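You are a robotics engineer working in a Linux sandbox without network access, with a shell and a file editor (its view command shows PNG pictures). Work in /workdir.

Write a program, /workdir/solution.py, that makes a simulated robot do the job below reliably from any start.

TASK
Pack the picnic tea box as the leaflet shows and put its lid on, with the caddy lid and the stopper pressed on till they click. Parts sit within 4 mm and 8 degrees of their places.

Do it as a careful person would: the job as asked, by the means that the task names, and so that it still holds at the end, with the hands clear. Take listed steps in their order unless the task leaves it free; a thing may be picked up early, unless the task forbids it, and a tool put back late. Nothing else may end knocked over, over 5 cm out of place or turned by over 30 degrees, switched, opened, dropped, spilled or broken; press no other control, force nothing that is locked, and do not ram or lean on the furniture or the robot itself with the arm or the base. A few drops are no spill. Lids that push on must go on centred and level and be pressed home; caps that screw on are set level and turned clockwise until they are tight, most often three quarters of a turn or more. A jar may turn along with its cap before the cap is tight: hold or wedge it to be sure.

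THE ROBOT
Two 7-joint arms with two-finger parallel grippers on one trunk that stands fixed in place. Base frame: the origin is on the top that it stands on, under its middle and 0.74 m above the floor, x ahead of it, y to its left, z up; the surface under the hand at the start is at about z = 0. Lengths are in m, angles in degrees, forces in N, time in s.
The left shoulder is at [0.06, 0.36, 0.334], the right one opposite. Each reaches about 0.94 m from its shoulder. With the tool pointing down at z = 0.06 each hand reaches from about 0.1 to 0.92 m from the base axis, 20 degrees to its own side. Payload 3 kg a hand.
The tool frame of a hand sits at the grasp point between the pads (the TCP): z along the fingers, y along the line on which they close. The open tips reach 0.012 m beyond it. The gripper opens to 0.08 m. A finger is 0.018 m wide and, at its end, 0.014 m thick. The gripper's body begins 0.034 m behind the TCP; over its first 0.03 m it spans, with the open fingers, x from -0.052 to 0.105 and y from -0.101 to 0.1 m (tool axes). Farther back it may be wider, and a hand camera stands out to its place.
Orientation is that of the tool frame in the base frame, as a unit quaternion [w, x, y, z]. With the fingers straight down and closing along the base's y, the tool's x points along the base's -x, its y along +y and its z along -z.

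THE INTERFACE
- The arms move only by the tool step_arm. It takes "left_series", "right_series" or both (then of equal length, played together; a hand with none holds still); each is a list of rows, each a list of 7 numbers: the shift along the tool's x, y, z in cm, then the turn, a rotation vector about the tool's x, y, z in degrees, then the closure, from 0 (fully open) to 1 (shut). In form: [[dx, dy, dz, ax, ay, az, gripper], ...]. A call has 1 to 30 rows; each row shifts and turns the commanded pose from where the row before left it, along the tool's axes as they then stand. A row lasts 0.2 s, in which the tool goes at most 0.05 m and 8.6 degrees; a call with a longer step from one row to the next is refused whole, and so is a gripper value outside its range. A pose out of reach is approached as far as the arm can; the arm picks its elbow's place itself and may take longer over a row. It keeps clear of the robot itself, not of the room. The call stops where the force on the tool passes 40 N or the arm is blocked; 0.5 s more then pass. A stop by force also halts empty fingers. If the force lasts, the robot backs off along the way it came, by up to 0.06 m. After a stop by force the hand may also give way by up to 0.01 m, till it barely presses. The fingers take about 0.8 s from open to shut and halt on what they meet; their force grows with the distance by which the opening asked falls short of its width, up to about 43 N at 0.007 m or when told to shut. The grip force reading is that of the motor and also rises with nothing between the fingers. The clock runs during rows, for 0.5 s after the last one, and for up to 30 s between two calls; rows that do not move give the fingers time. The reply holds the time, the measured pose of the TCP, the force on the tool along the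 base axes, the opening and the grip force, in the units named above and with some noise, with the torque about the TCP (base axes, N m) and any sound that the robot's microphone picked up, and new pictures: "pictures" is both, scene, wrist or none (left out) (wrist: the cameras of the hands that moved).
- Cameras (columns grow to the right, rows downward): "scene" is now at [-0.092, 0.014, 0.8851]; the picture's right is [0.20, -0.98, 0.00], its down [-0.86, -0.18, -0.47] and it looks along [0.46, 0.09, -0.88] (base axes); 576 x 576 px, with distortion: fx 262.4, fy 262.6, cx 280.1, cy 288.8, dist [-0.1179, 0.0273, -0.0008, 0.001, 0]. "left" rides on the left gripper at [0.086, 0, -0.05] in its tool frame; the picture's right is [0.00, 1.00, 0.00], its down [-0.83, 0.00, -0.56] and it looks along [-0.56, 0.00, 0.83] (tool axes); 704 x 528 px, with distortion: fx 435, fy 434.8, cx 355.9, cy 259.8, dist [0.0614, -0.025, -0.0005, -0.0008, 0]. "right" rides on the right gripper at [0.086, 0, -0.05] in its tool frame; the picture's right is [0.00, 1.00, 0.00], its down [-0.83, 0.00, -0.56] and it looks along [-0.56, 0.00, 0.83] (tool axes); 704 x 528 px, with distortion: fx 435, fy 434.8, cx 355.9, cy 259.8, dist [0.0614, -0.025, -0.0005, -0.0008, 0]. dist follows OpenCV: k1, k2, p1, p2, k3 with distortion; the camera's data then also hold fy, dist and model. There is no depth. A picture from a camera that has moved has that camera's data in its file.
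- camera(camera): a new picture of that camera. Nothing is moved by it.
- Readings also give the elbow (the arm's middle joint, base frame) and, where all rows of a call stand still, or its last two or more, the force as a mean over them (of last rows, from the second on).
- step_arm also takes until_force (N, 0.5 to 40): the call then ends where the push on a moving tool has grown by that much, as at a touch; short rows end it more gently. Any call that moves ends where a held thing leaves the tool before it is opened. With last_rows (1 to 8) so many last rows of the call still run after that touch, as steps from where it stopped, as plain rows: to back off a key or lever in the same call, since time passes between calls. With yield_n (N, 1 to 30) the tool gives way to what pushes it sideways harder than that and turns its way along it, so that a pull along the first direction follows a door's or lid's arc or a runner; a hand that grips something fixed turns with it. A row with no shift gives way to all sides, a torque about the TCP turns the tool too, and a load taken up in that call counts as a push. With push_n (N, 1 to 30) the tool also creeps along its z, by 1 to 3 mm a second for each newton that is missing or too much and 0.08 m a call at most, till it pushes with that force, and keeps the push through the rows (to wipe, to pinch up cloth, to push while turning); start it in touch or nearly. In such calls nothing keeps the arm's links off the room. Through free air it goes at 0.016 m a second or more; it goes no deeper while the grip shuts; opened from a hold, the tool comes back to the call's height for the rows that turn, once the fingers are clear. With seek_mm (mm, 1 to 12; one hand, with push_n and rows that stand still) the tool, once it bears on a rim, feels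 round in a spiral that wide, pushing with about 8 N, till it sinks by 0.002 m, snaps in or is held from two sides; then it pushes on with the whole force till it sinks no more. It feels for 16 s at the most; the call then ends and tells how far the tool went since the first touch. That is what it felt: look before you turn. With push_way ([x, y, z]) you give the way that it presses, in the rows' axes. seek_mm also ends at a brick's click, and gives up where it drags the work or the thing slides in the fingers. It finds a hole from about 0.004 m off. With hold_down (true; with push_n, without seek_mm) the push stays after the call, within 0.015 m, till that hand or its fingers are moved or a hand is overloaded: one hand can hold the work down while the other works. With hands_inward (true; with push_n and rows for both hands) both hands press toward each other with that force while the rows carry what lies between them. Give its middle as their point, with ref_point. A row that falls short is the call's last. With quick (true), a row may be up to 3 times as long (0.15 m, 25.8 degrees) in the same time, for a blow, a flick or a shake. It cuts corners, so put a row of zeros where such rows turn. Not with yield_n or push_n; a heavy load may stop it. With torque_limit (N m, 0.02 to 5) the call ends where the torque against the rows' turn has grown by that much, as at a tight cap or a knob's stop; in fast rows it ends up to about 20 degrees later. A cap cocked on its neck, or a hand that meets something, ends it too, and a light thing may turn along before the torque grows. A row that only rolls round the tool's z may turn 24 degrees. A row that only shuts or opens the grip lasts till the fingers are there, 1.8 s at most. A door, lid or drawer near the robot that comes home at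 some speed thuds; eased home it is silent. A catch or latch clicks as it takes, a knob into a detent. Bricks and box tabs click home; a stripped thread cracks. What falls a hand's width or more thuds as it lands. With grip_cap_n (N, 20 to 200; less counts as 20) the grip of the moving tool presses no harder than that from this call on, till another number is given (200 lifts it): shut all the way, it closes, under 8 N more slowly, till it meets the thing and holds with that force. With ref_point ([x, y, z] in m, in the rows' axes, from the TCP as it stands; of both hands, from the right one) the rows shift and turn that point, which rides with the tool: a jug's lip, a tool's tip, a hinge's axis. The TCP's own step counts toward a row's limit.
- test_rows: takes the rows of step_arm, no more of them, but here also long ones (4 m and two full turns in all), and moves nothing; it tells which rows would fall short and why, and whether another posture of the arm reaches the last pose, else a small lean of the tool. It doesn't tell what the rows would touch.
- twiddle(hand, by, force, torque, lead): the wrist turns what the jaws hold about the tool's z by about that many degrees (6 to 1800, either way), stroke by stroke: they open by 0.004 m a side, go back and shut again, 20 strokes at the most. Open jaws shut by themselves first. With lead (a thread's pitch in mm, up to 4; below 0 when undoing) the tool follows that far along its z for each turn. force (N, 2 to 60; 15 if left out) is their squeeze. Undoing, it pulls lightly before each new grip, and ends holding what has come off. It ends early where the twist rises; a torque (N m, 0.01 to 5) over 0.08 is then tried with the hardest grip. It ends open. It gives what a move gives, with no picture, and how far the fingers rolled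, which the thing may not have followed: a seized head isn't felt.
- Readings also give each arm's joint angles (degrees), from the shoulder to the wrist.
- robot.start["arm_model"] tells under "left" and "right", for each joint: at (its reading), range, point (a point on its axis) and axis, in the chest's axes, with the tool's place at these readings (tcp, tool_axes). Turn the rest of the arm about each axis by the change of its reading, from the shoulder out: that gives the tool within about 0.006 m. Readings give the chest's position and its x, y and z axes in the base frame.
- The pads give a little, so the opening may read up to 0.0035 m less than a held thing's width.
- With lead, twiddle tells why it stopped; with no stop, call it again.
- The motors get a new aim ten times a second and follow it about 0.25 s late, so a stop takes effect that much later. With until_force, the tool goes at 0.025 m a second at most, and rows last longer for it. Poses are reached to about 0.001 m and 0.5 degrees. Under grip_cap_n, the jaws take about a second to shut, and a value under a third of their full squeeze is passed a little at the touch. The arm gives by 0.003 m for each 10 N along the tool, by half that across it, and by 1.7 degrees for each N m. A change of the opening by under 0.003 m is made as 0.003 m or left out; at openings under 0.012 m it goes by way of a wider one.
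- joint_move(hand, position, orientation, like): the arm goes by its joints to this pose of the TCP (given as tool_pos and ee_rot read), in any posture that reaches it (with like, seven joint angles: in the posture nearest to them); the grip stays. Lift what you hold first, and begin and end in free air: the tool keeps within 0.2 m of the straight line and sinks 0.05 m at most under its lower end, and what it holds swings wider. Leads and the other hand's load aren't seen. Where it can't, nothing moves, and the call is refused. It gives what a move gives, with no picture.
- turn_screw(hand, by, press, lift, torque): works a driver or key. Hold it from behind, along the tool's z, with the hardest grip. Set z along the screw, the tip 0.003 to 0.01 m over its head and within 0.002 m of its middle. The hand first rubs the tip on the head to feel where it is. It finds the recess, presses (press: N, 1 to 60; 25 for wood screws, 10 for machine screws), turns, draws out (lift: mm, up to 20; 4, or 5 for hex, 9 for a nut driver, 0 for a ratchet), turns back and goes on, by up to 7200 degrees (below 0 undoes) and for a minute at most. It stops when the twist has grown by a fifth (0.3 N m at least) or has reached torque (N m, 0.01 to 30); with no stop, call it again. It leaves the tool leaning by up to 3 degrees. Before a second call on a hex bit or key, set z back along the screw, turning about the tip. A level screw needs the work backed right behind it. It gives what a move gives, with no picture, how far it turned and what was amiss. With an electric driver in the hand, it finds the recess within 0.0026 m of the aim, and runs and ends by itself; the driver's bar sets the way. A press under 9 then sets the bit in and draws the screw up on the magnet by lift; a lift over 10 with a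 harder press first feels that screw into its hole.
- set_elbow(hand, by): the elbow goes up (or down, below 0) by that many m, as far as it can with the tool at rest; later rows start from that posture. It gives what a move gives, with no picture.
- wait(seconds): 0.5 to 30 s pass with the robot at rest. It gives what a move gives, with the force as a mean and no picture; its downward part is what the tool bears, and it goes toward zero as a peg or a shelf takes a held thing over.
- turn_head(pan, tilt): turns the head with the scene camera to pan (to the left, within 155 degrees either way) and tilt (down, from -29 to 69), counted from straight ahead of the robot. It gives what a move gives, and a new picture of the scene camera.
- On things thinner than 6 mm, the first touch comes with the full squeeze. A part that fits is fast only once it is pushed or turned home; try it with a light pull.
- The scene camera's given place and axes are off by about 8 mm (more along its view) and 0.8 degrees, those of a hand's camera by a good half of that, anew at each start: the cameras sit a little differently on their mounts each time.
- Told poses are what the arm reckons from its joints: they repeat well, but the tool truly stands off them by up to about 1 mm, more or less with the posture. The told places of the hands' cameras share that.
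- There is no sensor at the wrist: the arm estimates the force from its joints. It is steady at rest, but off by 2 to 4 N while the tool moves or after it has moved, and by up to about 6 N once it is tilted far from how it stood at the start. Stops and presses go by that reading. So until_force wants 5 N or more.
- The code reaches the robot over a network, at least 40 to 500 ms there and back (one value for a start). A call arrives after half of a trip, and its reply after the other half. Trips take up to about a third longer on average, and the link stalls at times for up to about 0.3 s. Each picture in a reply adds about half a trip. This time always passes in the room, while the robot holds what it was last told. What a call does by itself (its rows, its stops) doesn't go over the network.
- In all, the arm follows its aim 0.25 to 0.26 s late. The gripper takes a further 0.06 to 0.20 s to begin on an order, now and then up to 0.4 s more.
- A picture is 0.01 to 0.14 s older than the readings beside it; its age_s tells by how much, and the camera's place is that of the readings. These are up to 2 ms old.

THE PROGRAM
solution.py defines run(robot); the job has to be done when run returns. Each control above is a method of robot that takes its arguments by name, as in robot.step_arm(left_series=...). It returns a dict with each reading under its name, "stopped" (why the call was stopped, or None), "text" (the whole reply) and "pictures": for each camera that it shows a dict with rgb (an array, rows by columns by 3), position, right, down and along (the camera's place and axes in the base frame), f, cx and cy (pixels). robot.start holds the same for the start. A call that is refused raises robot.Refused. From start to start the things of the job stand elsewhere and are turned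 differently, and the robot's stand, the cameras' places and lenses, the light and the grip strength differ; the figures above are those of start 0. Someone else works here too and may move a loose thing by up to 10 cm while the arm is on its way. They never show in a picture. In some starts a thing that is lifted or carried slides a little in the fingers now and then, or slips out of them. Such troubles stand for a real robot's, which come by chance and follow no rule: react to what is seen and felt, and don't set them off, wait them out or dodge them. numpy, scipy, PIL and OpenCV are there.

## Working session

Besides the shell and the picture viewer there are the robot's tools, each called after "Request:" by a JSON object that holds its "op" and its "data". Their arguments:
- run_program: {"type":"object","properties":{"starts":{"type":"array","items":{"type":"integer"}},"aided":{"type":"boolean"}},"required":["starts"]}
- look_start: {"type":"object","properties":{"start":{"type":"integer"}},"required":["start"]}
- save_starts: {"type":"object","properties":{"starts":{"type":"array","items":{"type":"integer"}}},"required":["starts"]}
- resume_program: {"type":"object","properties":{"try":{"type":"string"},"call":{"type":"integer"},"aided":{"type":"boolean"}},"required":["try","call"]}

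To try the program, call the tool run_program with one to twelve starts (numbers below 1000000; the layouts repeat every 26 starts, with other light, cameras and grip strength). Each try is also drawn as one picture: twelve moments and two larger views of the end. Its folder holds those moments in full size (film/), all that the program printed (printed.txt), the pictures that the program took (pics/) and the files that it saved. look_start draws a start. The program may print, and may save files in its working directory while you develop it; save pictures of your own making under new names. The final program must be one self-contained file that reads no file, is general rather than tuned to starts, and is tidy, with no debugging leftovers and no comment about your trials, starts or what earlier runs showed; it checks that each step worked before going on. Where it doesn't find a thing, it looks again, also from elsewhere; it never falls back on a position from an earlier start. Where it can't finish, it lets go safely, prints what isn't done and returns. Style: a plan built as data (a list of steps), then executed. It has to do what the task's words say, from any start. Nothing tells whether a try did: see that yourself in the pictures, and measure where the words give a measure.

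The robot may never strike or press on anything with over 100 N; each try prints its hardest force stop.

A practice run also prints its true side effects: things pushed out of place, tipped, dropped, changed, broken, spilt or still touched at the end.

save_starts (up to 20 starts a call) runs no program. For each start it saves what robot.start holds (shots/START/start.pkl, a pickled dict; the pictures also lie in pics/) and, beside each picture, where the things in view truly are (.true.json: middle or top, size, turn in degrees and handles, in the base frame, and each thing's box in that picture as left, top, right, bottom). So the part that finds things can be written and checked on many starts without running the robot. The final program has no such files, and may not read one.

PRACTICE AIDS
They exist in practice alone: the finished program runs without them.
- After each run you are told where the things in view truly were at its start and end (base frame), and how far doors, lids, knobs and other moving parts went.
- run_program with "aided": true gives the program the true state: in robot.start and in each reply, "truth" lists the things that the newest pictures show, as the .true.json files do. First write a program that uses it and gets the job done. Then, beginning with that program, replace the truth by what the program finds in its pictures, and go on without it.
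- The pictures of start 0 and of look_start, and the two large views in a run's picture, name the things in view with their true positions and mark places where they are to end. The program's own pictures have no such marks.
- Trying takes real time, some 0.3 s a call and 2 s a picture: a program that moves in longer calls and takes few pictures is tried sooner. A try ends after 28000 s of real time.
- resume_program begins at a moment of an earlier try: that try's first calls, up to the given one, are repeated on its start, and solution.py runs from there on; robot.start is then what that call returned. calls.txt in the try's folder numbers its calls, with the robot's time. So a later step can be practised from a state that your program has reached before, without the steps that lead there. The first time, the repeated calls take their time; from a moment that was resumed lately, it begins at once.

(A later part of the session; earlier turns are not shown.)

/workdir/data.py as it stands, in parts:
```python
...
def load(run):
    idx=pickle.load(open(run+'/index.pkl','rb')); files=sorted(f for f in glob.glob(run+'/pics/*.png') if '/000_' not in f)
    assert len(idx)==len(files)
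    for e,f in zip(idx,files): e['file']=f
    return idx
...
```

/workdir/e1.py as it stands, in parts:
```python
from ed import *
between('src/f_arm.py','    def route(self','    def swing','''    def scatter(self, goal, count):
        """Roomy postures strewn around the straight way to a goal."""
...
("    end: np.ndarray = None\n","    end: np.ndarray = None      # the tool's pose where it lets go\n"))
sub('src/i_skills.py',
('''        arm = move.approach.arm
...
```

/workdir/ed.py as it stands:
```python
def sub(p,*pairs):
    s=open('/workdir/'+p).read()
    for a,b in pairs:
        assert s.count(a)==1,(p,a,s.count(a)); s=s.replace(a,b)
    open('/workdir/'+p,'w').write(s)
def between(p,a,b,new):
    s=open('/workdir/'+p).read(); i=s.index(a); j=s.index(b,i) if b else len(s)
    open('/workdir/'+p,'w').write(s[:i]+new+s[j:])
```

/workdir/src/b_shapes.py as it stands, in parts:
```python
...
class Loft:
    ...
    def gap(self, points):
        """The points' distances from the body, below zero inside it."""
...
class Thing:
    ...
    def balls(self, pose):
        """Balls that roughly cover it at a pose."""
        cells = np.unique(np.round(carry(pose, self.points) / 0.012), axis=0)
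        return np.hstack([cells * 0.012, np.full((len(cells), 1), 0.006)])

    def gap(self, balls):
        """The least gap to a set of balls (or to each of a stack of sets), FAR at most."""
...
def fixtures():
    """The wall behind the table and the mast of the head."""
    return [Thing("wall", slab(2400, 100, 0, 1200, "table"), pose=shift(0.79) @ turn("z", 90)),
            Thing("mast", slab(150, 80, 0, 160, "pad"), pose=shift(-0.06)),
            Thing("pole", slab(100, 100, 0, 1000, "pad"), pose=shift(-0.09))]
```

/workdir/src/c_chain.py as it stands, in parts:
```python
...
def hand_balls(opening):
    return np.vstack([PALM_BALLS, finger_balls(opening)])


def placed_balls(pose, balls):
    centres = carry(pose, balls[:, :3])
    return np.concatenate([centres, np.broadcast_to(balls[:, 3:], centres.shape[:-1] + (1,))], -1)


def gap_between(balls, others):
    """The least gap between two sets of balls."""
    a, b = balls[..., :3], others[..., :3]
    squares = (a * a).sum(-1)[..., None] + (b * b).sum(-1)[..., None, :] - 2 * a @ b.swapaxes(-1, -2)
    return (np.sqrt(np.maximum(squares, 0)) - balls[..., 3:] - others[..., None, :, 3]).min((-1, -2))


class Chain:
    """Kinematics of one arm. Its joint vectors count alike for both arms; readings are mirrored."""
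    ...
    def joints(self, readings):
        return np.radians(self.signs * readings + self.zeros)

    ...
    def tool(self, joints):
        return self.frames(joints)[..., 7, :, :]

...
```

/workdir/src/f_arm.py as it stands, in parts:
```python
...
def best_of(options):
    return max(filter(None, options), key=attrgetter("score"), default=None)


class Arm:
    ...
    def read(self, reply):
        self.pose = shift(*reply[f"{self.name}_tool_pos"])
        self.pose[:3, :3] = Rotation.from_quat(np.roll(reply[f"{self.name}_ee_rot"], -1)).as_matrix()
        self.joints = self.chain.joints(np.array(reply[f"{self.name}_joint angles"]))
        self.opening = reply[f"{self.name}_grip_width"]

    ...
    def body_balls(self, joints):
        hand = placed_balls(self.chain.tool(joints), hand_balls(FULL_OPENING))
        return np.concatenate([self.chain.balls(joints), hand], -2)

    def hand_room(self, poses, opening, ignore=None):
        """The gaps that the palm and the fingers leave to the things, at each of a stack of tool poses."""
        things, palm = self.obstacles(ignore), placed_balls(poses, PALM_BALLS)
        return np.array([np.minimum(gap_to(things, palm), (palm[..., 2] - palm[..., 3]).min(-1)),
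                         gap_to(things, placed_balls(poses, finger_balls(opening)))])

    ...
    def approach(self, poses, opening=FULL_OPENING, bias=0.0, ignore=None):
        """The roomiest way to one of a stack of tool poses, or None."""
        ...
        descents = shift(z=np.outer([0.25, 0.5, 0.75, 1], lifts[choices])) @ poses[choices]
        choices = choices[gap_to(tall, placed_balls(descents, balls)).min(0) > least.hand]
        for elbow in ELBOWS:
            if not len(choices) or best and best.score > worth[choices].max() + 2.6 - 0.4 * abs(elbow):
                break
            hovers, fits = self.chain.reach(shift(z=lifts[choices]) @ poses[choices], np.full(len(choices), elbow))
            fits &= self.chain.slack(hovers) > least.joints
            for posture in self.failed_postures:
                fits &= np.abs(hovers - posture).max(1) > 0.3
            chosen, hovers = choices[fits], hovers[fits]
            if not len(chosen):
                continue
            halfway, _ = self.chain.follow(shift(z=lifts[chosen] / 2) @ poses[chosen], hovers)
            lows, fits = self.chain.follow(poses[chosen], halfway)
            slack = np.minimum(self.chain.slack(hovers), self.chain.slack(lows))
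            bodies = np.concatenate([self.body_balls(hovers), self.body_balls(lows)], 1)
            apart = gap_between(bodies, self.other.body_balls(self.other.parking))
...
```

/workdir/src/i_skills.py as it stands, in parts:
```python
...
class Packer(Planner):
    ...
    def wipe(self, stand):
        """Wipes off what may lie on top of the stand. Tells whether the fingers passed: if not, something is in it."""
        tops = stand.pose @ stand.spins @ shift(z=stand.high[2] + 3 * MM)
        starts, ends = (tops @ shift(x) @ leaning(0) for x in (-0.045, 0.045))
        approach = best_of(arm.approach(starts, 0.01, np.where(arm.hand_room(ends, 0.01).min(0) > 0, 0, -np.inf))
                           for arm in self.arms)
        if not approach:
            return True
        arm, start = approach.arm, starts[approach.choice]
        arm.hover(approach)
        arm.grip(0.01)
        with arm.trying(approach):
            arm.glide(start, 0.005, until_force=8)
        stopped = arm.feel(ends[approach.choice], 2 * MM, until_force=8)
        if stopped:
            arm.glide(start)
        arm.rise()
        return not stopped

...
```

```bash
cd /workdir && sed -n 160,262p runs/022_start68/log.txt | cut -c1-250 | grep -v "^ *off" | head -70; cat dev_log.py | head -60
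```

```text
   accept caddy lid 1.70 err [-1.   0.1  0.4] tilt 0.0/0
=== STEP caddy lid 136 345s
   plan caddy lid left lean 10 to 10 score 7.9 (0.0, 0.0)  3s
137 joint_move REFUSED it found no way there; nothing moved [  75.  -131.9  200. ] [ 53.2  -1.   35.  144.6   7.6  26.8 -23.3]
138 350s step l 1  p [ 81.5 -95.3 199.1] F [ 1.3  0.  -0.7] w 56.3 g 0   
139 352s step l 1  p [  79.8 -103.5  197.5] F [1.6 1.3 0.2] w 56.3 g 0   
140 354s step l 1  p [  75.9 -111.1  197.7] F [0.8 0.3 2.6] w 56.3 g 0   
141 356s step l 1  p [  75.8 -118.1  197.5] F [-0.4  0.4 -0.4] w 56.3 g 0   
142 357s step l 1  p [  74.9 -125.5  199.3] F [0.3 0.  1.2] w 56.3 g 0   
143 358s step l 1  p [  75.2 -125.1  198.9] F [0.4 0.2 1.6] w 56.3 g 0  left hand out of reach, approached as far as the arm can: row 1 (row 1: the arm would meet the robot's body; short by 0.007 m and 3.0 degrees) 
144 359s step l 1  p [  75.4 -126.   198.9] F [0.3 0.5 1.5] w 56.3 g 0  left hand out of reach, approached as far as the arm can: row 1 (row 1: the arm would meet the robot's body; short by 0.006 m and 2.0 degrees) 
!!! SETBACK Setback('the left hand fell short')
=== STEP caddy lid 144 359s
   plan caddy lid left lean 10 to 10 score 7.6 (0.0, 0.0)  3s
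145 joint_move REFUSED it found no way there; nothing moved [  75.7 -131.8  213.8] [113.4  -2.9 -25.7 144.2   2.9  28.9 -19.1]
146 363s step l 1  p [  75.5 -127.1  202.7] F [0.1 0.3 1. ] w 56.3 g 0   
147 364s step l 1  p [  75.1 -128.8  205.1] F [-0.2  0.8 -0.1] w 56.3 g 0   
148 365s step l 1  p [  75.2 -129.6  208. ] F [-0.1  0.3  0.9] w 56.3 g 0   
149 366s step l 1  p [  76.8 -130.3  209.9] F [0.5 0.4 0.8] w 56.3 g 0   
150 367s step l 1  p [  75.5 -130.4  212.6] F [ 0.7 -0.1  1.5] w 56.3 g 0   
151 368s step l 1  p [  75.6 -132.4  213.6] F [ 0.3 -0.2  2.3] w 56.3 g 0   
152 joint_move REFUSED it found no way there; nothing moved [  76.3 -133.3  212.8] [ 66.   -2.6  22.1 144.4   6.9  28.  -22.4]
153 369s step l 1  p [  75.5 -133.9  220.4] F [ 1.3 -0.5  1. ] w 56.3 g 0   
154 370s step l 1  p [  77.6 -134.8  222.2] F [0.5 0.8 0.7] w 56.3 g 0   
155 371s step l 1  p [  77.7 -134.9  223.1] F [1. 1. 1.] w 56.3 g 0   
156 372s step l 1  p [  76.5 -135.1  222.1] F [1.  0.8 1.2] w 56.3 g 0   
157 373s step l 1  p [  77.6 -135.2  218. ] F [0.1 0.1 1.9] w 56.3 g 0   
158 374s step l 1  p [  75.8 -132.7  212.6] F [-0.3 -0.9  1.6] w 56.3 g 0   
159 joint_move REFUSED it found no way there; nothing moved [  75.  -131.9  200. ] [ 18.5  -2.2  70.  144.5  10.8  27.1 -25.6]
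160 375s step l 1  p [  76.9 -135.   220.7] F [-0.3 -1.7  0.9] w 56.3 g 0   
161 376s step l 1  p [  76.6 -136.2  222.6] F [ 0.1 -1.7  1.6] w 56.3 g 0   
162 377s step l 1  p [  77.8 -136.   221.4] F [-0.8 -1.5  2.4] w 56.3 g 0   
163 378s step l 1  p [  77.5 -134.   215.4] F [-0.3  0.   2. ] w 56.3 g 0   
164 379s step l 1  p [  76.7 -133.6  207.5] F [-0.4 -0.1  1.9] w 56.3 g 0   
165 380s step l 1  p [  76.7 -133.6  207.5] F [-0.4 -0.1  1.9] w 56.3 g 0  left hand out of reach, approached as far as the arm can: row 1 (row 1: the arm would meet the robot's body; short by 0.008 m and 1.0 degrees) 
166 381s step l 1  p [  76.7 -133.6  207.5] F [-0.5 -0.1  1.8] w 56.3 g 0  left hand out of reach, approached as far as the arm can: row 1 (row 1: the arm would meet the robot's body; short by 0.008 m and 1.0 degrees) 
!!! SETBACK Setback('the left hand fell short')
=== STEP caddy lid 166 381s
   plan caddy lid left lean 10 to 10 score 7.5 (0.0, 0.0)  3s
167 joint_move REFUSED it found no way there; nothing moved [  75.  -131.9  200. ] [ 88.   -0.8  -0.  144.6   6.5  26.7 -22.5]
168 385s step l 1  p [  78.1 -134.   211.1] F [-0.1 -0.3  1.1] w 56.3 g 0   
169 386s step l 1  p [  76.7 -135.1  213.6] F [ 0.1 -0.1 -0.6] w 56.3 g 0   
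170 387s step l 1  p [  78.1 -135.1  211.3] F [0.  0.7 0.8] w 56.3 g 0   
171 388s step l 1  p [  77.4 -134.   209.7] F [ 0.3 -1.   0.9] w 56.3 g 0   
172 389s step l 1  p [  76.6 -132.8  205.1] F [-0.3 -1.8  0.5] w 56.3 g 0   
173 390s step l 1  p [  76.6 -133.   205.3] F [-0.3 -1.8  0.5] w 56.3 g 0  left hand out of reach, approached as far as the arm can: row 1 (row 1: the arm would meet the robot's body; short by 0.006 m and 1.0 degrees) 
174 391s step l 1  p [  76.6 -133.   205.3] F [-0.3 -1.7  0.6] w 56.3 g 0  left hand out of reach, approached as far as the arm can: row 1 (row 1: the arm would meet the robot's body; short by 0.006 m and 1.0 degrees) 
!!! SETBACK Setback('the left hand fell short')
=== STEP caddy lid 174 391s
   plan caddy lid left lean 10 to 10 score 7.5 (0.0, 0.0)  4s
175 joint_move REFUSED it found no way there; nothing moved [  79.8 -135.7  217. ] [106.2  -2.9 -18.9 144.3   3.3  27.6 -28.3]
176 396s step l 1  p [  76.2 -134.5  211.3] F [-0.3 -1.4  0.3] w 56.3 g 0   
177 397s step l 1  p [  78.  -134.8  213.6] F [-1.3 -0.5  0.9] w 56.3 g 0   
178 398s step l 1  p [  79.4 -135.7  217.7] F [-0.4 -0.1  0.2] w 56.3 g 0   
179 399s step l 1  p [  78.7 -135.5  217.4] F [-1.1  0.1  0.3] w 56.3 g 0   
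180 400s step l 1  p [  79.3 -136.1  218.3] F [-0.2 -0.8  0.3] w 56.3 g 0   
181 401s step l 1  p [  80.3 -135.2  216.9] F [-0.6 -0.8  0.6] w 56.3 g 0   
182 joint_move REFUSED it found no way there; nothing moved [  75.  -131.9  200. ] [ 52.8  -0.6  35.  143.7  11.8  28.8 -42.1]
183 402s step l 1  p [  81.7 -137.4  222.5] F [-1.2 -1.  -0.6] w 56.3 g 0   
184 403s step l 1  p [  81.9 -137.3  223.6] F [-1.2 -0.8 -0.6] w 56.3 g 0   
185 404s step l 1  p [  81.4 -136.3  220.6] F [ 0.2 -2.1  1.8] w 56.3 g 0   
186 405s step l 1  p [  80.8 -135.   214.7] F [ 2.1 -2.4  1.4] w 56.3 g 0   
187 406s step l 1  p [  79.3 -133.8  206.6] F [ 1.2 -2.4  1. ] w 56.3 g 0   
188 407s step l 1  p [  79.2 -133.9  206.7] F [ 0.9 -2.4  1.3] w 56.3 g 0  left hand out of reach, approached as far as the arm can: row 1 (row 1: the arm would meet the robot's body; short by 0.008 m and 3.0 degrees) 
189 408s step l 1  p [  79.2 -133.9  206.7] F [ 0.9 -2.5  1.3] w 56.3 g 0  left hand out of reach, approached as far as the arm can: row 1 (row 1: the arm would meet the robot's body; short by 0.008 m and 3.0 degrees) 
!!! SETBACK Setback('the left hand fell short')
=== STEP caddy lid 189 408s
   plan caddy lid left lean 10 to 10 score 7.9 (0.0, 0.0)  5s
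190 joint_move REFUSED it found no way there; nothing moved [  77.8 -134.2  209.5] [101.1  -1.8 -13.5 144.3   4.9  27.6 -28.4]
191 414s step l 1  p [  78.3 -133.8  207.5] F [ 0.6 -1.6 -0.3] w 56.3 g 0   
import traceback
np.set_printoptions(precision=1,suppress=True,linewidth=250)
LOG=open('log.txt','w'); REC=[]; STATE={'n':0,'t':0,'truth':{},'step':'survey'}
def L(*a): print(*a,file=LOG,flush=True)
def mvec(m): return np.r_[m[:3,3]*1000,np.degrees(Rotation.from_matrix(m[:3,:3]).as_rotvec())]
def terr(thing,pose=None):
    pose=thing.pose if pose is None else pose
    t=STATE['truth'].get(thing.name)
    if t is None or pose is None: return ''
    c=carry(pose,[thing.middle])[0]; tilt=angle_between(pose[:3,2],UP)
    yaw='' if len(thing.spins)>4 else ' dyaw %.1f'%((heading(pose[:3,0])-t['yaw']+90)%180-90 if len(thing.spins)>1 else (heading(pose[:3,0])-t['yaw']+180)%360-180)
    return 'err %s tilt %.1f/%s%s'%((c-t['centre'])*1000,tilt,t['tilt'],yaw)+('' if t['n']==STATE['n'] else ' (old)')
class Spy2:
    def __init__(s,robot):
        s.r=robot; s.start=robot.start; s.Refused=robot.Refused; s.note(robot.start)
    def note(s,rep):
        for t in rep.get('truth') or []:
            if t['name'] in NAMES: STATE['truth'][NAMES[t['name']]]=dict(t,n=STATE['n'])
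    def __getattr__(s,n):
        f=getattr(s.r,n)
        def g(**k):
            STATE['n']+=1
            try: rep=f(**k)
            except s.Refused as e:
                L(STATE['n'],n,'REFUSED',e,np.array(k.get('position',[]))*1000,np.array(k.get('like',[]))); raise
            s.note(rep); STATE['t']=rep.get('time',STATE['t'])
            h=k.get('hand') or ('left' if 'left_series' in k else 'right' if 'right_series' in k else None)
            if h:
                o={a:b for a,b in k.items() if a in('until_force','push_n','seek_mm','yield_n')}
                extra=[l for l in rep['text'].split('\n') if l.strip() and 'joints allow' not in l and not l.startswith(('left_','right_','time','chest','head'))]
                L(STATE['n'],'%.0fs'%STATE['t'],n[:4],h[0],len(k.get(h+'_series',[])),o or '','p',np.array(rep[h+'_tool_pos'])*1000,'F',np.array(rep[h+'_ft_force']),'w %.1f'%(rep[h+'_grip_width']*1000),'g %.0f'%rep[h+'_grasp_force'],'STOP '+rep['stopped'].replace('the force on the tool changed by as much as was asked; the commanded pose now lies on the row\'s line, as far along as the tool got','touch') if rep['stopped'] else '',' | '.join(e for e in extra if not e.startswith('stopped in'))[:400],{a:b for a,b in rep.items() if 'sound' in a} or '')
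            return rep
        return g
def wrap(owner,name,before=None,after=None):
    f=owner[name] if isinstance(owner,dict) else getattr(owner,name)
    def g(*a,**k):
        c=before(*a,**k) if before else None; t=time.process_time(); r=f(*a,**k)
        if after: after(c,r,time.process_time()-t,*a,**k)
        return r
    if isinstance(owner,dict): owner[name]=g
    else: setattr(owner,name,g)
def snap(arm): return {t.name:t.pose for t in arm.scene if t.known}
def on_picture(c,p,dt,arm):
    p.n=STATE['n']
    REC.append(dict(n=p.n,hand=arm.name,tool=arm.pose,opening=arm.opening,mount=arm.mount,poses=snap(arm),load=arm.load and arm.load.name,step=STATE['step'],shot={a:b for a,b in p.shot.items() if a!='rgb'},truth=[t for t in STATE['truth'].values() if t['n']==p.n]))
    L(p.n,'picture',arm.name[0])
wrap(Arm,'picture',after=on_picture)
def on_refit(old,r,dt,self,picture,thing,leeway=None):
    d=(carry(thing.pose,[thing.middle])[0]-carry(old,[thing.middle])[0])*1000
    L('   refit',thing,r,'%.2f/%.0f'%support([picture],thing),'mv',d[:2],terr(thing))
    REC[-1].setdefault('after',{})[thing.name]=thing.pose
wrap(Bench,'refit',lambda self,picture,thing,*a,**k:thing.pose,on_refit)
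_accept=Bench.accept
def accept(thing,*finds):
    r=_accept(thing,*finds); sure,pose=max(finds,key=itemgetter(0)); L('   accept',thing,'%.2f'%sure,terr(thing,pose)); return r
Bench.accept=staticmethod(accept)
wrap(Bench,'survey',after=lambda c,r,dt,self:L('   table',self.table[:,1]*100))
wrap(Bench,'calibrate',after=lambda c,r,dt,self,arm,p:L('   mount',arm.name,mvec(arm.mount),terr(self.things['box'])))
def on_plan(c,m,dt,self,part,*a): L('   plan',part,m and ' '.join(map(str,(m.approach.arm.name,'lean %.0f'%angle_between((part.pose@m.tool)[:3,2],-UP),m.grasp and 'to %.0f'%angle_between(m.end[:3,2],-UP),'score %.1f'%m.score,m.grasp and (m.grasp.along,m.grasp.yaw),m.push if m.push is not None else ''))),'%.0fs'%dt)
wrap(Planner,'plan_carry',after=on_plan); wrap(Planner,'plan_push',after=on_plan)
```

```bash
cd /workdir && cat build.py simall; ls *.py; cat > tmp/g.py <<'E'
import pickle,sys,glob
src=''.join(open(f).read() for f in sorted(glob.glob('src/*.py')))
exec(src)
st=pickle.load(open(sorted(glob.glob('shots/*/start.pkl'))[0],'rb'))
L=Chain(st['arm_model']['left'],st['chest position']); R=Chain(st['arm_model']['right'],st['chest position'])
np.set_printoptions(precision=3,suppress=True,linewidth=200)
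park=np.radians([-152*R.side,-10,0,-120,0,110,0])
for r in ([53.2,-1,35,144.6,7.6,26.8,-23.3],[52.8,-0.6,35,143.7,11.8,28.8,-42.1]):
    q=L.joints(np.array(r)); T=L.tool(q); print(T)
    hb=placed_balls(T,hand_balls(0.056)); lb=L.balls(q)
    R.foot.FAR=0.3
    print('foot',R.foot.gap(hb),'links',gap_between(hb,R.balls(park)), 'own foot', [L.foot.gap(x) for x in (hb,)])
    print(lb[12:]); print(hb[:,:3].min(0),hb[:,:3].max(0))
    for f in fixtures(): f.FAR=0.3; print(f,f.gap(hb),f.gap(lb))
E
python tmp/g.py
```

```text
import sys,glob
parts=sorted(glob.glob('/workdir/src/*.py'))
def source(extra=(),upto='z'):
    return ''.join(open(p).read() for p in parts if p.split('/')[-1][0]<=upto)+''.join('\n\n'+open('/workdir/'+e).read() for e in extra)
if __name__=='__main__':
    open('/workdir/solution.py','w').write(source(sys.argv[1:]))
#!/bin/bash
# simall 'opts' layouts...
o=$1; shift; export OMP_NUM_THREADS=1; cd /workdir
printf "%s\n" "$@" | xargs -P2 -I{} python t_sim.py $o {} 2>&1 | sed -e 's/BLOCK joint <right hand fell short> BLOCK joint <right hand fell short>//g' | sort -n
build.py
chk.py
data.py
dev_exp.py
dev_log.py
dev_probe.py
dev_truth.py
e1.py
ed.py
ex6.py
fake.py
kin0.py
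lay.py
lib0.py
meas.py
meas2.py
meas4.py
mont.py
rv.py
solution.py
t1.py
t2.py
t3.py
t4.py
t_cal.py
t_cal2.py
t_cal3.py
t_find.py
t_fing.py
t_fing2.py
t_hold.py
t_looks.py
t_looks2.py
t_map.py
t_pal.py
t_plan.py
t_prof.py
t_prof2.py
t_see.py
t_sim.py
t_tmp.py
t_tmp2.py
t_tmp3.py
t_tube.py
t_tube2.py
t_tube3.py
t_tube4.py
t_tube5.py
t_tube6.py
t_tube7.py
t_why.py
vis.py
[[ 0.256  0.966 -0.044  0.075]
 [ 0.951 -0.259 -0.168 -0.132]
 [-0.174  0.001 -0.985  0.2  ]
 [ 0.     0.     0.     1.   ]]
foot 0.13476685299304728 links 0.07833485020182485 own foot [np.float64(0.05)]
[[ 0.079  0.285  0.651  0.055]
 [ 0.039  0.281  0.651  0.055]
 [-0.001  0.28   0.65   0.055]
 [ 0.031  0.221  0.645  0.058]
 [ 0.063  0.158  0.618  0.058]
 [ 0.065  0.119  0.567  0.058]
 [ 0.106  0.101  0.532  0.048]
 [ 0.147  0.077  0.489  0.032]
 [ 0.158  0.048  0.448  0.032]
 [ 0.155  0.     0.384  0.048]
 [ 0.106 -0.006  0.388  0.05 ]
 [ 0.066 -0.012  0.39   0.05 ]
 [ 0.078 -0.053  0.407  0.05 ]
 [ 0.086 -0.091  0.439  0.048]
 [ 0.083 -0.1    0.389  0.048]]
[-0.017 -0.17   0.193] [ 0.171 -0.03   0.323]
wall 0.3 0.3
mast 0.08167337679766935 0.1859342903798572
pole 0.01993775066625134 0.047163836833816454
[[ 0.492  0.866 -0.087  0.075]
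 [ 0.853 -0.5   -0.151 -0.132]
 [-0.174 -0.    -0.985  0.2  ]
 [ 0.     0.     0.     1.   ]]
foot 0.13190808150466427 links 0.07581806537720565 own foot [np.float64(0.05)]
[[ 0.081  0.283  0.651  0.055]
 [ 0.041  0.279  0.65   0.055]
 [ 0.001  0.278  0.65   0.055]
 [ 0.033  0.219  0.645  0.058]
 [ 0.066  0.156  0.618  0.058]
 [ 0.068  0.116  0.569  0.058]
 [ 0.108  0.1    0.532  0.048]
 [ 0.148  0.078  0.487  0.032]
 [ 0.159  0.05   0.446  0.032]
 [ 0.157  0.002  0.383  0.048]
 [ 0.108 -0.009  0.388  0.05 ]
 [ 0.069 -0.017  0.393  0.05 ]
 [ 0.085 -0.058  0.408  0.05 ]
 [ 0.096 -0.095  0.438  0.048]
 [ 0.092 -0.103  0.389  0.048]]
[-0.009 -0.184  0.192] [ 0.166 -0.04   0.323]
wall 0.3 0.3
mast 0.07403108524004426 0.18927412606750865
pole 0.02358633757777247 0.04834235931969064
```

```bash
cd /workdir && cat > tmp/e.py <<'E'
from ed import *
sub('src/f_arm.py',("fits &= np.abs(hovers - posture).max(1) > 0.3","fits &= np.abs(self.body_balls(hovers) - self.body_balls(posture)).max((1, 2)) > 0.06"))
sub('src/i_skills.py',("""        approach = best_of(arm.approach(starts, 0.01, np.where(arm.hand_room(ends, 0.01).min(0) > 0, 0, -np.inf))
                           for arm in self.arms)
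""","""        approach = best_of(arm.approach(starts, 0.01, [0 if arm.approach(end[None], 0.01) else -np.inf for end in ends])
                           for arm in self.arms)
"""))
E
PYTHONPATH=. python tmp/e.py && awk 'length>120' src/*.py; cat t_sim.py | head -60; python build.py dev_truth.py dev_log.py
```

```text
"""kinematic dry run of the whole program: t_sim.py [v] [slip=p] layout[:seed] ..."""
import build,sys,time,traceback; G={}; exec(build.source(['dev_truth.py']),G); globals().update(G)
from fake import Fake
from data import *
np.set_printoptions(precision=2,suppress=True,linewidth=220)
STANDS=pickle.load(open('tmp/stands.pkl','rb')); W={}; OUT=[]
def say(*a): OUT.append(' '.join(map(str,a)))
class Sim(Fake):
    def __init__(s,i): super().__init__(i,G); s.q={h:s.ch[h].joints(np.array(s.start[h+'_joint angles'])) for h in s.ch}; s.width=0; s.st.update(stopped=None,text=''); s.nj=0; s.worst={}
    def set(s,h,q): s.q[h]=q; return dict(super().set(h,q),stopped=None)
    def gaps(s,h,Q):
        arm=W[h]; tools=arm.chain.tool(Q); fing=placed_balls(tools,finger_balls(s.st[h+'_grip_width'])); palm=placed_balls(tools,PALM_BALLS); links=arm.chain.balls(Q)
        far=np.concatenate([links[:,23:],palm,fing],1); whole=np.concatenate([links,palm,fing],1)
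        feet=[s.ch[k].foot for k in s.ch]
        return dict(other=gap_between(whole,arm.other.body_balls(s.q[arm.other.name])),self=gap_between(far,links[:,:9]),pole=gap_to(FIX,whole[:,9:]),
          foot=np.minimum(gap_to(feet,far[:,:-8])-0.027,gap_to(feet,fing)-0.02),joint=arm.chain.slack(Q)/1000),far
    def watch(s,h,far):
        arm=W[h]
        for t in arm.obstacles():
            if t.name in('foot','mast','pole') or t is W.get('target'): continue
            g=t.gap(far).min()
            if g<-0.0025 and g<s.worst.get(t.name,0)-0.001: s.worst[t.name]=g; say('HIT',t.name,'%.0f'%(g*1000))
    def joint_move(s,hand,position,orientation,like):
        q=s.ch[hand].joints(np.array(like)); g,far=s.gaps(hand,np.linspace(s.q[hand],q,14)[1:]); s.nj+=1
        if g['other'].min()<0.062 or g['self'].min()<0.02 or g['pole'].min()<0.02: say('ref'); raise s.Refused('no way')
        s.watch(hand,far); rep=s.set(hand,q)
        if W[hand].load and rng.random()<SLIP/6: return s.slip(hand,rep)
        return rep
    def slip(s,h,rep):
        part=W[h].load; p=W['p']
        if p.box.gap(np.r_[part.centre[:2],0.05,0.03][None])<0: return rep
        for _ in range(50):
            pose=shift(*part.centre[:2]+rng.normal(0,0.04,2))@turn('z',rng.uniform(0,360))@part.rests([rng.choice(part.tilts)])[0]
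            if gap_to(W[h].obstacles(),part.balls(pose))>0.002 and p.table[0,1]+0.05<pose[1,3]<p.table[1,1]-0.05: W['T'][part.name]=pose; break
        else: return rep
        say('SLIP',part.name,pose[:2,3],'tilt %.0f'%angle_between(pose[:3,2],UP)); s.st[h+'_grip_width']=0.0; s.width=0; return dict(rep,**{h+'_grip_width':0.0})
    def step_arm(s,**k):
        h='left' if 'left_series' in k else 'right'; rows=np.array(k[h+'_series']); ch=s.ch[h]; q=s.q[h]; pose=ch.tool(q); Q=[]; fits=[]
        assert np.linalg.norm(rows[:,:3],axis=1).max()<=5 and np.linalg.norm(rows[:,3:6],axis=1).max()<=8.6 and len(rows)<=30
        s.st[h+'_grip_width']=max(0.08*(1-rows[-1,6]),s.width if rows[-1,6]==1 else 0)
        for r in rows:
            pose=pose@twist(np.r_[r[:3]/100,np.radians(r[3:6])]); qq,f=ch.follow(pose[None],q[None],9); q=qq[0]; Q.append(q); fits.append(f[0])
        g,far=s.gaps(h,np.array(Q)); bad=dict(other=g['other']<0.02,self=g['self']<0.005,pole=g['pole']<0.0,foot=g['foot']<0,joint=g['joint']<0,fit=~np.array(fits)); B=np.any(list(bad.values()),axis=0)
        if B.any() and np.abs(rows[:,:6]).max()>1e-3:
            n=B.argmax(); say('BLOCK',[k for k in bad if bad[k][n]][0]); return dict(s.set(h,Q[n-1] if n else s.q[h]),stopped='blocked')
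        s.watch(h,far); return s.set(h,q)
    def wait(s,seconds): return dict(s.st,stopped=None)
FIX=fixtures()[1:]
class Pic:
    def __init__(s,arm): s.arm=arm
def noisy(pose): return shift(*rng.normal(0,0.001,2))@pose
G['Arm'].picture=lambda arm:Pic(arm)
def fake_find(pictures,thing,*a): return 1.5,noisy(W['T'][thing.name])
def fake_fit(pictures,thing,leeway,*a):
    t=W['T'][thing.name]
    if thing.holder or np.linalg.norm((thing.pose-t)[:3,3])<0.015: thing.pose=shift(*rng.normal(0,0.0005,2))@thing.pose; return 0.9,100
    return 0.1,100
G.update(find=fake_find,weigh=lambda p,t:(0.5,t.pose),find_leaflet=fake_find,fit=fake_fit,support=lambda p,t:(0.9-0.1*(t.pose[:3,0]@W['T'][t.name][:3,0]<0),100),likeness=lambda p,t:0.3,find_table=lambda p:W['table'],print=lambda s:say('<'+str(s)+'>'))
def hook(cls,name,f):
    old=getattr(cls,name); setattr(cls,name,lambda *a,**k:f(old,*a,**k))
```

Request:
{"op": "run_program", "data": {"starts": [77,68,70,78,79,80], "aided": true}}

```text
start 77: the program ran to its end; ended at 708 s after 356 calls; force stops 0; side effects: none; picture: runs/023_start77/film.png
truly, at the start (base frame, m): picnic tea box middle [0.467, 0.013, 0.046], turned 79.0 degrees; picnic tea bowl middle [0.13, -0.157, 0.029], turned 170.0 degrees; red tea caddy middle [0.192, -0.005, 0.022], turned 106.0 degrees; brown whisk tube middle [0.291, 0.149, 0.029], turned 177.0 degrees; picnic whisk middle [0.268, 0.002, 0.037], turned -107.0 degrees; blue sweet flask middle [0.251, -0.344, 0.028], turned 79.0 degrees; inner tea tray middle [0.542, 0.357, 0.019], turned -81.0 degrees; tea scoop case middle [0.355, -0.145, 0.008], turned 13.0 degrees; tea box lid middle [0.224, 0.3, 0.017], turned 86.0 degrees; red caddy lid middle [0.293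, -0.464, 0.009], turned 39.0 degrees; straw stopper middle [0.384, -0.3, 0.009], turned 13.0 degrees; tea box leaflet middle [0.667, -0.066, 0.133], turned -90.0 degrees
truly, at the end (base frame, m): picnic tea box middle [0.467, 0.013, 0.046], turned 79.0 degrees; inner tea tray middle [0.467, 0.014, 0.105], turned 79.0 degrees; tea box lid middle [0.468, 0.015, 0.135], turned 79.0 degrees
the caddy slipped out of the fingers

start 68: the program ran to its end; ended at 1063 s after 476 calls; force stops 0; side effects: none; picture: runs/023_start68/film.png
truly, at the start (base frame, m): picnic tea box middle [0.19, 0.153, 0.046], turned -155.0 degrees; picnic tea bowl middle [0.308, -0.104, 0.029], turned 106.0 degrees; red tea caddy middle [0.192, -0.19, 0.022], turned 94.0 degrees; brown whisk tube middle [0.566, -0.309, 0.029], turned -98.0 degrees; picnic whisk middle [0.193, -0.254, 0.037], turned 140.0 degrees; blue sweet flask middle [0.354, -0.222, 0.028], turned -22.0 degrees; inner tea tray middle [0.448, 0.137, 0.019], turned -78.0 degrees; tea scoop case middle [0.441, -0.114, 0.008], turned -74.0 degrees; tea box lid middle [0.342, 0.473, 0.017], turned 3.0 degrees; red caddy lid middle [0.145, -0.067, 0.009], turned 66.0 degrees; straw stopper middle [0.467, -0.246, 0.009], turned -66.0 degrees; tea box leaflet middle [0.689, 0.05, 0.133], turned -90.0 degrees
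truly, at the end (base frame, m): picnic tea box middle [0.19, 0.153, 0.046], turned -155.0 degrees; inner tea tray middle [0.19, 0.152, 0.105], turned -155.0 degrees; tea box lid middle [0.19, 0.152, 0.135], turned 25.0 degrees
the caddy slipped out of the fingers
the caddy slipped out of the fingers
the caddy is not where it was
no hand can get at the place of the flask

start 70: the program ran to its end; ended at 858 s after 392 calls; force stops 0; side effects: none; picture: runs/023_start70/film.png
truly, at the start (base frame, m): picnic tea box middle [0.288, 0.093, 0.046], turned 7.0 degrees; picnic tea bowl middle [0.282, -0.063, 0.029], turned -83.0 degrees; red tea caddy middle [0.391, -0.223, 0.022], turned -168.0 degrees; brown whisk tube middle [0.082, -0.141, 0.029], turned -147.0 degrees; picnic whisk middle [0.234, -0.346, 0.037], turned 34.0 degrees; blue sweet flask middle [0.489, -0.26, 0.028], turned 170.0 degrees; inner tea tray middle [0.581, 0.332, 0.019], turned -2.0 degrees; tea scoop case middle [0.452, -0.109, 0.008], turned -145.0 degrees; tea box lid middle [0.302, 0.348, 0.017], turned 23.0 degrees; red caddy lid middle [0.098, 0.068, 0.009], turned 1.0 degrees; straw stopper middle [0.385, -0.361, 0.009], turned 1.0 degrees; tea box leaflet middle [0.663, 0.024, 0.133], turned -95.0 degrees
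truly, at the end (base frame, m): picnic tea box middle [0.289, 0.092, 0.046], turned 6.0 degrees; inner tea tray middle [0.289, 0.092, 0.105], turned -173.0 degrees; tea scoop case middle [0.289, 0.093, 0.103], turned -173.0 degrees; tea box lid middle [0.289, 0.093, 0.135], turned 7.0 degrees
the left hand fell short

start 78: the program ran to its end; ended at 1012 s after 433 calls; force stops 0; side effects: none; picture: runs/023_start78/film.png
truly, at the start (base frame, m): picnic tea box middle [0.32, 0.133, 0.046], turned 106.0 degrees; picnic tea bowl middle [0.306, -0.082, 0.029], turned 32.0 degrees; red tea caddy middle [0.179, -0.15, 0.022], turned 147.0 degrees; brown whisk tube middle [0.427, -0.174, 0.029], turned 147.0 degrees; picnic whisk middle [0.198, -0.02, 0.037], turned 169.0 degrees; blue sweet flask middle [0.166, -0.241, 0.028], turned -4.0 degrees; inner tea tray middle [0.558, 0.387, 0.019], turned 8.0 degrees; tea scoop case middle [0.497, -0.035, 0.008], turned 80.0 degrees; tea box lid middle [0.248, 0.424, 0.017], turned 60.0 degrees; red caddy lid middle [0.546, -0.277, 0.009], turned -68.0 degrees; straw stopper middle [0.238, -0.358, 0.009], turned -152.0 degrees; tea box leaflet middle [0.65, 0.059, 0.133], turned -90.0 degrees
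truly, at the end (base frame, m): picnic tea box middle [0.322, 0.128, 0.046], turned 105.0 degrees; inner tea tray middle [0.322, 0.129, 0.105], turned -74.0 degrees; tea box lid middle [0.322, 0.129, 0.135], turned -74.0 degrees
the stopper is not where it was

start 79: the program ran to its end; ended at 824 s after 339 calls; force stops 1, the hardest at 40 N; side effects: none; picture: runs/023_start79/film.png
truly, at the start (base frame, m): picnic tea box middle [0.365, -0.058, 0.046], turned -95.0 degrees; picnic tea bowl middle [0.197, -0.183, 0.029], turned -77.0 degrees; red tea caddy middle [0.29, -0.611, 0.022], turned 149.0 degrees; brown whisk tube middle [0.344, -0.345, 0.029], turned 96.0 degrees; picnic whisk middle [0.485, -0.031, 0.037], turned 177.0 degrees; blue sweet flask middle [0.34, -0.266, 0.028], turned 137.0 degrees; inner tea tray middle [0.417, 0.194, 0.019], turned 35.0 degrees; tea scoop case middle [0.513, -0.441, 0.008], turned -77.0 degrees; tea box lid middle [0.13, 0.177, 0.017], turned 24.0 degrees; red caddy lid middle [0.356, -0.431, 0.009], turned -2.0 degrees; straw stopper middle [0.526, -0.227, 0.009], turned -41.0 degrees; tea box leaflet middle [0.678, -0.177, 0.133], turned -92.0 degrees
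truly, at the end (base frame, m): picnic tea box middle [0.364, -0.058, 0.046], turned -96.0 degrees; inner tea tray middle [0.365, -0.057, 0.105], turned 84.0 degrees; tea box lid middle [0.364, -0.057, 0.135], turned -96.0 degrees

start 80: the program ran to its end; ended at 1005 s after 418 calls; force stops 0; side effects: none; picture: runs/023_start80/film.png
truly, at the start (base frame, m): picnic tea box middle [0.349, 0.092, 0.046], turned -89.0 degrees; picnic tea bowl middle [0.08, 0.14, 0.029], turned 176.0 degrees; red tea caddy middle [0.474, -0.209, 0.022], turned 102.0 degrees; brown whisk tube middle [0.219, 0.151, 0.029], turned 122.0 degrees; picnic whisk middle [0.525, -0.124, 0.037], turned 94.0 degrees; blue sweet flask middle [0.225, -0.061, 0.028], turned 171.0 degrees; inner tea tray middle [0.595, 0.482, 0.019], turned 26.0 degrees; tea scoop case middle [0.386, -0.119, 0.008], turned 108.0 degrees; tea box lid middle [0.261, 0.388, 0.017], turned -8.0 degrees; red caddy lid middle [0.336, -0.319, 0.009], turned 10.0 degrees; straw stopper middle [0.496, 0.086, 0.009], turned -156.0 degrees; tea box leaflet middle [0.639, 0.121, 0.133], turned -91.0 degrees
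truly, at the end (base frame, m): picnic tea box middle [0.344, 0.09, 0.046], turned -89.0 degrees; inner tea tray middle [0.344, 0.09, 0.105], turned -89.0 degrees; tea box lid middle [0.344, 0.09, 0.135], turned -89.0 degrees
the left hand fell short
the stopper is not where it was
```

```bash
cd /workdir && cat chk.py; python chk.py 23; grep -n "40 N\|passe\|force" runs/023_start79/log.txt | cut -c1-300 | head; grep -n "body\|SETBACK" runs/023_start80/log.txt | cut -c1-300
```

```text
"""chk.py RUN: last true place of each part against its seat (mm), from the dev records"""
import build,sys,glob; exec(build.source(['dev_truth.py']))
for d in sorted(glob.glob('runs/%03d_start*'%int(sys.argv[1]))):
    R=pickle.load(open(d+'/rec.pkl','rb')); last={}; box=None
    for e in R:
        T={NAMES[t['name']]:t for t in e['truth'] if t['name'] in NAMES}
        box=T.get('box',box)
        for n,t in T.items():
            if box: last[n]=(carry(inverse(shift(*box['centre'][:2])@turn('z',box['yaw'])),[t['centre']])[0]*1000,t['tilt'],(t['yaw']-box['yaw']+90)%180-90)
    want={'bowl':(*BOWL_SEAT,36),'caddy':(*BOWL_SEAT,44),'caddy lid':(*BOWL_SEAT,66),'tube':(*TUBE_SEAT,36),'whisk':(*TUBE_SEAT,48),'flask':(*FLASK_SEAT,35),'stopper':(*FLASK_SEAT,67),'tray':(0,0,105),'scoop case':(0,0,103),'lid':(0,0,135)}
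    s=d[5:]
    for n,w in want.items():
        p,tilt,yaw=last[n]; s+=' %s %.1f/%.0f/%d'%(n[:2]+n[-1],np.hypot(*(p[:2]-w[:2])),p[2]-w[2],tilt)+('/%.0f'%yaw if n in('tray','lid','scoop case') else '')
    print(s)
023_start68 bol 1.5/0/0 cay 2.3/0/0 cad 2.3/0/0 tue 1.7/0/0 whk 2.6/0/0 flk 1.8/0/0 str 1.8/0/0 try 1.0/0/0/0 sce 1.0/0/0/-1 lid 1.0/0/0/0
023_start70 bol 1.4/0/0 cay 2.8/0/0 cad 2.8/0/0 tue 0.6/0/0 whk 0.6/0/0 flk 0.7/0/0 str 0.7/0/0 try 0.0/0/0/1 sce 1.0/0/0/1 lid 1.0/0/0/1
023_start77 bol 2.4/0/0 cay 2.1/0/0 cad 2.1/0/0 tue 0.9/0/0 whk 1.6/0/0 flk 1.5/0/0 str 1.5/0/0 try 1.0/0/0/0 sce 1.4/0/0/0 lid 2.2/0/0/0
023_start78 bol 3.0/0/0 cay 1.7/0/0 cad 1.7/0/0 tue 1.0/0/0 whk 1.0/0/0 flk 0.5/0/0 str 0.5/0/0 try 1.0/0/0/1 sce 2.2/0/0/1 lid 1.0/0/0/1
023_start79 bol 1.4/0/0 cay 0.8/0/0 cad 0.8/0/0 tue 1.5/0/0 whk 1.0/0/0 flk 1.9/0/0 str 1.9/0/0 try 1.4/0/0/0 sce 1.0/0/0/0 lid 1.0/0/0/0
023_start80 bol 0.7/0/0 cay 1.2/0/0 cad 1.2/0/0 tue 0.5/0/0 whk 0.5/0/0 flk 1.1/0/0 str 1.1/0/0 try 0.0/0/0/0 sce 1.0/0/0/1 lid 0.0/0/0/0
69:60 198s step l 7 {'until_force': 8} p [ 173.1 -142.4   55.7] F [0.  1.2 0.3] w 20.4 g 0   
77:68 219s step l 23 {'until_force': 8} p [352.6 -62.8  84.7] F [ 1.  -1.7 -1.3] w 4.6 g 44   
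78:69 223s step l 18 {'until_force': 6} p [352.7 -63.6  63. ] F [0.2 0.9 0.2] w 4.6 g 44 STOP stopped in row 18 (left hand): touch  
102:87 261s step r 7 {'until_force': 8} p [ 290.1 -610.9   40.1] F [-0.1 -2.  -2.6] w 56.1 g 0   
111:96 282s step r 23 {'until_force': 8} p [366.9 -18.2  85.1] F [ 0.4  0.2 -1.9] w 43.3 g 44   
112:97 286s step r 19 {'until_force': 6} p [366.4 -18.2  62.2] F [-1.3 -0.3 -1.4] w 43.3 g 44 STOP stopped in row 17 (right hand): touch  
132:111 312s step r 7 {'until_force': 8} p [ 355.9 -430.3   14.5] F [-0.6 -0.7 -0.6] w 56.3 g 0   
141:119 331s step r 22 {'until_force': 8} p [365.6 -18.1  94.3] F [-1.5 -1.5 -1.1] w 44.7 g 44   
142:120 336s step r 20 {'until_force': 6} p [366.3 -17.7  71.6] F [ 0.1  1.4 -1.1] w 44.7 g 43 STOP stopped in row 20 (right hand): touch  
145:121 339s step r 8 {'until_force': 14} p [366.2 -17.8  70.5] F [-0.4  2.7  0.1] w 44.7 g 44 STOP stopped in row 8 (right hand): touch heard: snap 
69:60 190s step l 6  p [ 92.   94.8 153.9] F [-1.4 -1.2  2.3] w 20.0 g 0  left hand out of reach, approached as far as the arm can: row 3 (row 3: the arm would meet the robot's body; short by 0.009 m and 0.0 degrees) 
71:61 191s step l 4  p [ 92.   94.7 154. ] F [-1.4 -1.3  2.3] w 20.0 g 0  left hand out of reach, approached as far as the arm can: row 1 (row 1: the arm would meet the robot's body; short by 0.016 m and 0.0 degrees) 
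73:!!! SETBACK Setback('the left hand fell short')
328:!!! SETBACK Lost('the stopper is not where it was')
```

```bash
cd /workdir && grep -n "STOP" runs/023_start79/log.txt | grep -v ": touch" | cut -c1-400 | head
```

```text
230:188 484s step l 1  p [ 340.7 -268.4   56.6] F [-1.2  1.4  0.6] w 18.9 g 44 STOP stopped in row 1 (left hand): the force on the tool passed its limit at 40 N (the readings are from after the stop); the commanded pose is now the measured one stops so far: 1, the hardest at 40 N 
```

```bash
cd /workdir && sed -n 212,250p runs/023_start79/log.txt | cut -c1-260
```

```text
174 460s step l 1  p [ 391.2 -118.2   82.6] F [-0.6  0.3  0.7] w 28.8 g 0   
175 461s step l 4  p [ 391.1 -118.4  102.9] F [-1.2  0.1  0.1] w 28.8 g 0   
176 463s step l 5  p [ 391.  -118.6  199.7] F [0.8 0.6 1.6] w 28.8 g 0   
177 465s join l 0  p [ 406.8 -130.8  200. ] F [-0.6  2.1 -1.4] w 28.8 g 0   
179 picture l
   refit box True 0.79/353 mv [-0.4  0.4] err [ 0.1 -0.1  0. ] tilt 0.0/0 dyaw -0.7
   refit tube True 0.91/75 mv [ 0.1 -0.1] err [-0.1 -0.1  0.2] tilt 0.0/0
   EXAMINE whisk level 0.73 mv 0.7 0.71/131 xy 0.5 dz 0.2 seat err [-0.1 -0.1  0.3] tilt 0.0/0
=== STEP flask 179 466s
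   plan flask left lean 0 to 0 score 10.1 (0.0, 0.0)  1s
180 471s join l 0  p [ 339.5 -265.8  199.8] F [-0.2  0.7 -0.9] w 28.8 g 0   
181 473s step l 1  p [ 339.4 -265.8  199.9] F [-0.6  0.9 -0.8] w 31.7 g 0   
183 picture l
   refit flask True 0.91/138 mv [ 0.6 -1.2] err [-0.2 -1.1  0.1] tilt 0.0/0
184 477s step l 6  p [ 340. -267.   87.] F [-1.2  1.8  1.2] w 31.7 g 0   
186 picture l
   still flask True 0.55/132
187 482s step l 7 {'until_force': 8} p [ 340.5 -267.7   55.7] F [0.4 0.1 0.2] w 31.7 g 0   
188 484s step l 1  p [ 340.7 -268.4   56.6] F [-1.2  1.4  0.6] w 18.9 g 44 STOP stopped in row 1 (left hand): the force on the tool passed its limit at 40 N (the readings are from after the stop); the commanded pose is now the measured one stops so far: 1, the
189 485s step l 3  p [ 340.5 -268.1   68.9] F [-1.1  2.7 -1.4] w 18.9 g 44  stops so far: 1, the hardest at 40 N 
190 488s step l 7  p [ 341.2 -268.1  199.5] F [-0.6  0.9 -2.8] w 18.9 g 44  stops so far: 1, the hardest at 40 N 
191 490s join l 0  p [ 331.7 -113.7  200. ] F [-0.5  0.5  0.1] w 18.9 g 44  stops so far: 1, the hardest at 40 N 
193 picture l
   refit box True 0.76/330 mv [ 0.4 -0.8] err [ 0.5 -0.9  0. ] tilt 0.0/0 dyaw -0.6
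194 494s step l 1  p [ 331.4 -114.6  199.8] F [-0.6  1.2  0.9] w 18.9 g 44  stops so far: 1, the hardest at 40 N 
195 500s step l 24 {'until_force': 8} p [ 331.3 -113.8   84.7] F [-0.8  1.1 -0.1] w 18.9 g 45  stops so far: 1, the hardest at 40 N 
196 504s step l 18 {'until_force': 6} p [ 331.4 -113.9   63.5] F [-0.2  2.4  1.6] w 18.9 g 44 STOP stopped in row 16 (left hand): touch stops so far: 1, the hardest at 40 N 
   LOWER flask [ 0.5 -0.4  0.8]
   INSERT flask box True [ 0.5 -0.4  0.8]
   release flask z 7.8 in box [ 57.4 -29.1   7.8]
197 506s step l 1  p [ 331.6 -113.9   63.5] F [1.2 2.1 1.5] w 31.7 g 0  stops so far: 1, the hardest at 40 N 
198 508s step l 4  p [ 331.  -114.4   83.2] F [0.6 0.7 0.7] w 31.9 g 0  stops so far: 1, the hardest at 40 N 
199 510s step l 6  p [ 330.9 -113.8  200.6] F [-1.  -0.4  2.1] w 31.9 g 0  stops so far: 1, the hardest at 40 N 
200 511s join l 0  p [ 341.3 -129.8  200.4] F [-0.4  2.1  3.3] w 31.9 g 0  stops so far: 1, the hardest at 40 N 
202 picture l
   refit box True 0.84/379 mv [-1.1 -0. ] err [ 0.4 -0.9  0. ] tilt 0.0/0 dyaw -0.0
   EXAMINE flask level 0.88 mv 0.7 0.90/146 xy 1.0 dz 0.2 seat err [ 0.5 -1.6  0.1] tilt 0.0/0
=== STEP stopper 202 513s
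   plan stopper right lean 24 to 66 score 7.0 (24, 0.0)  1s
```

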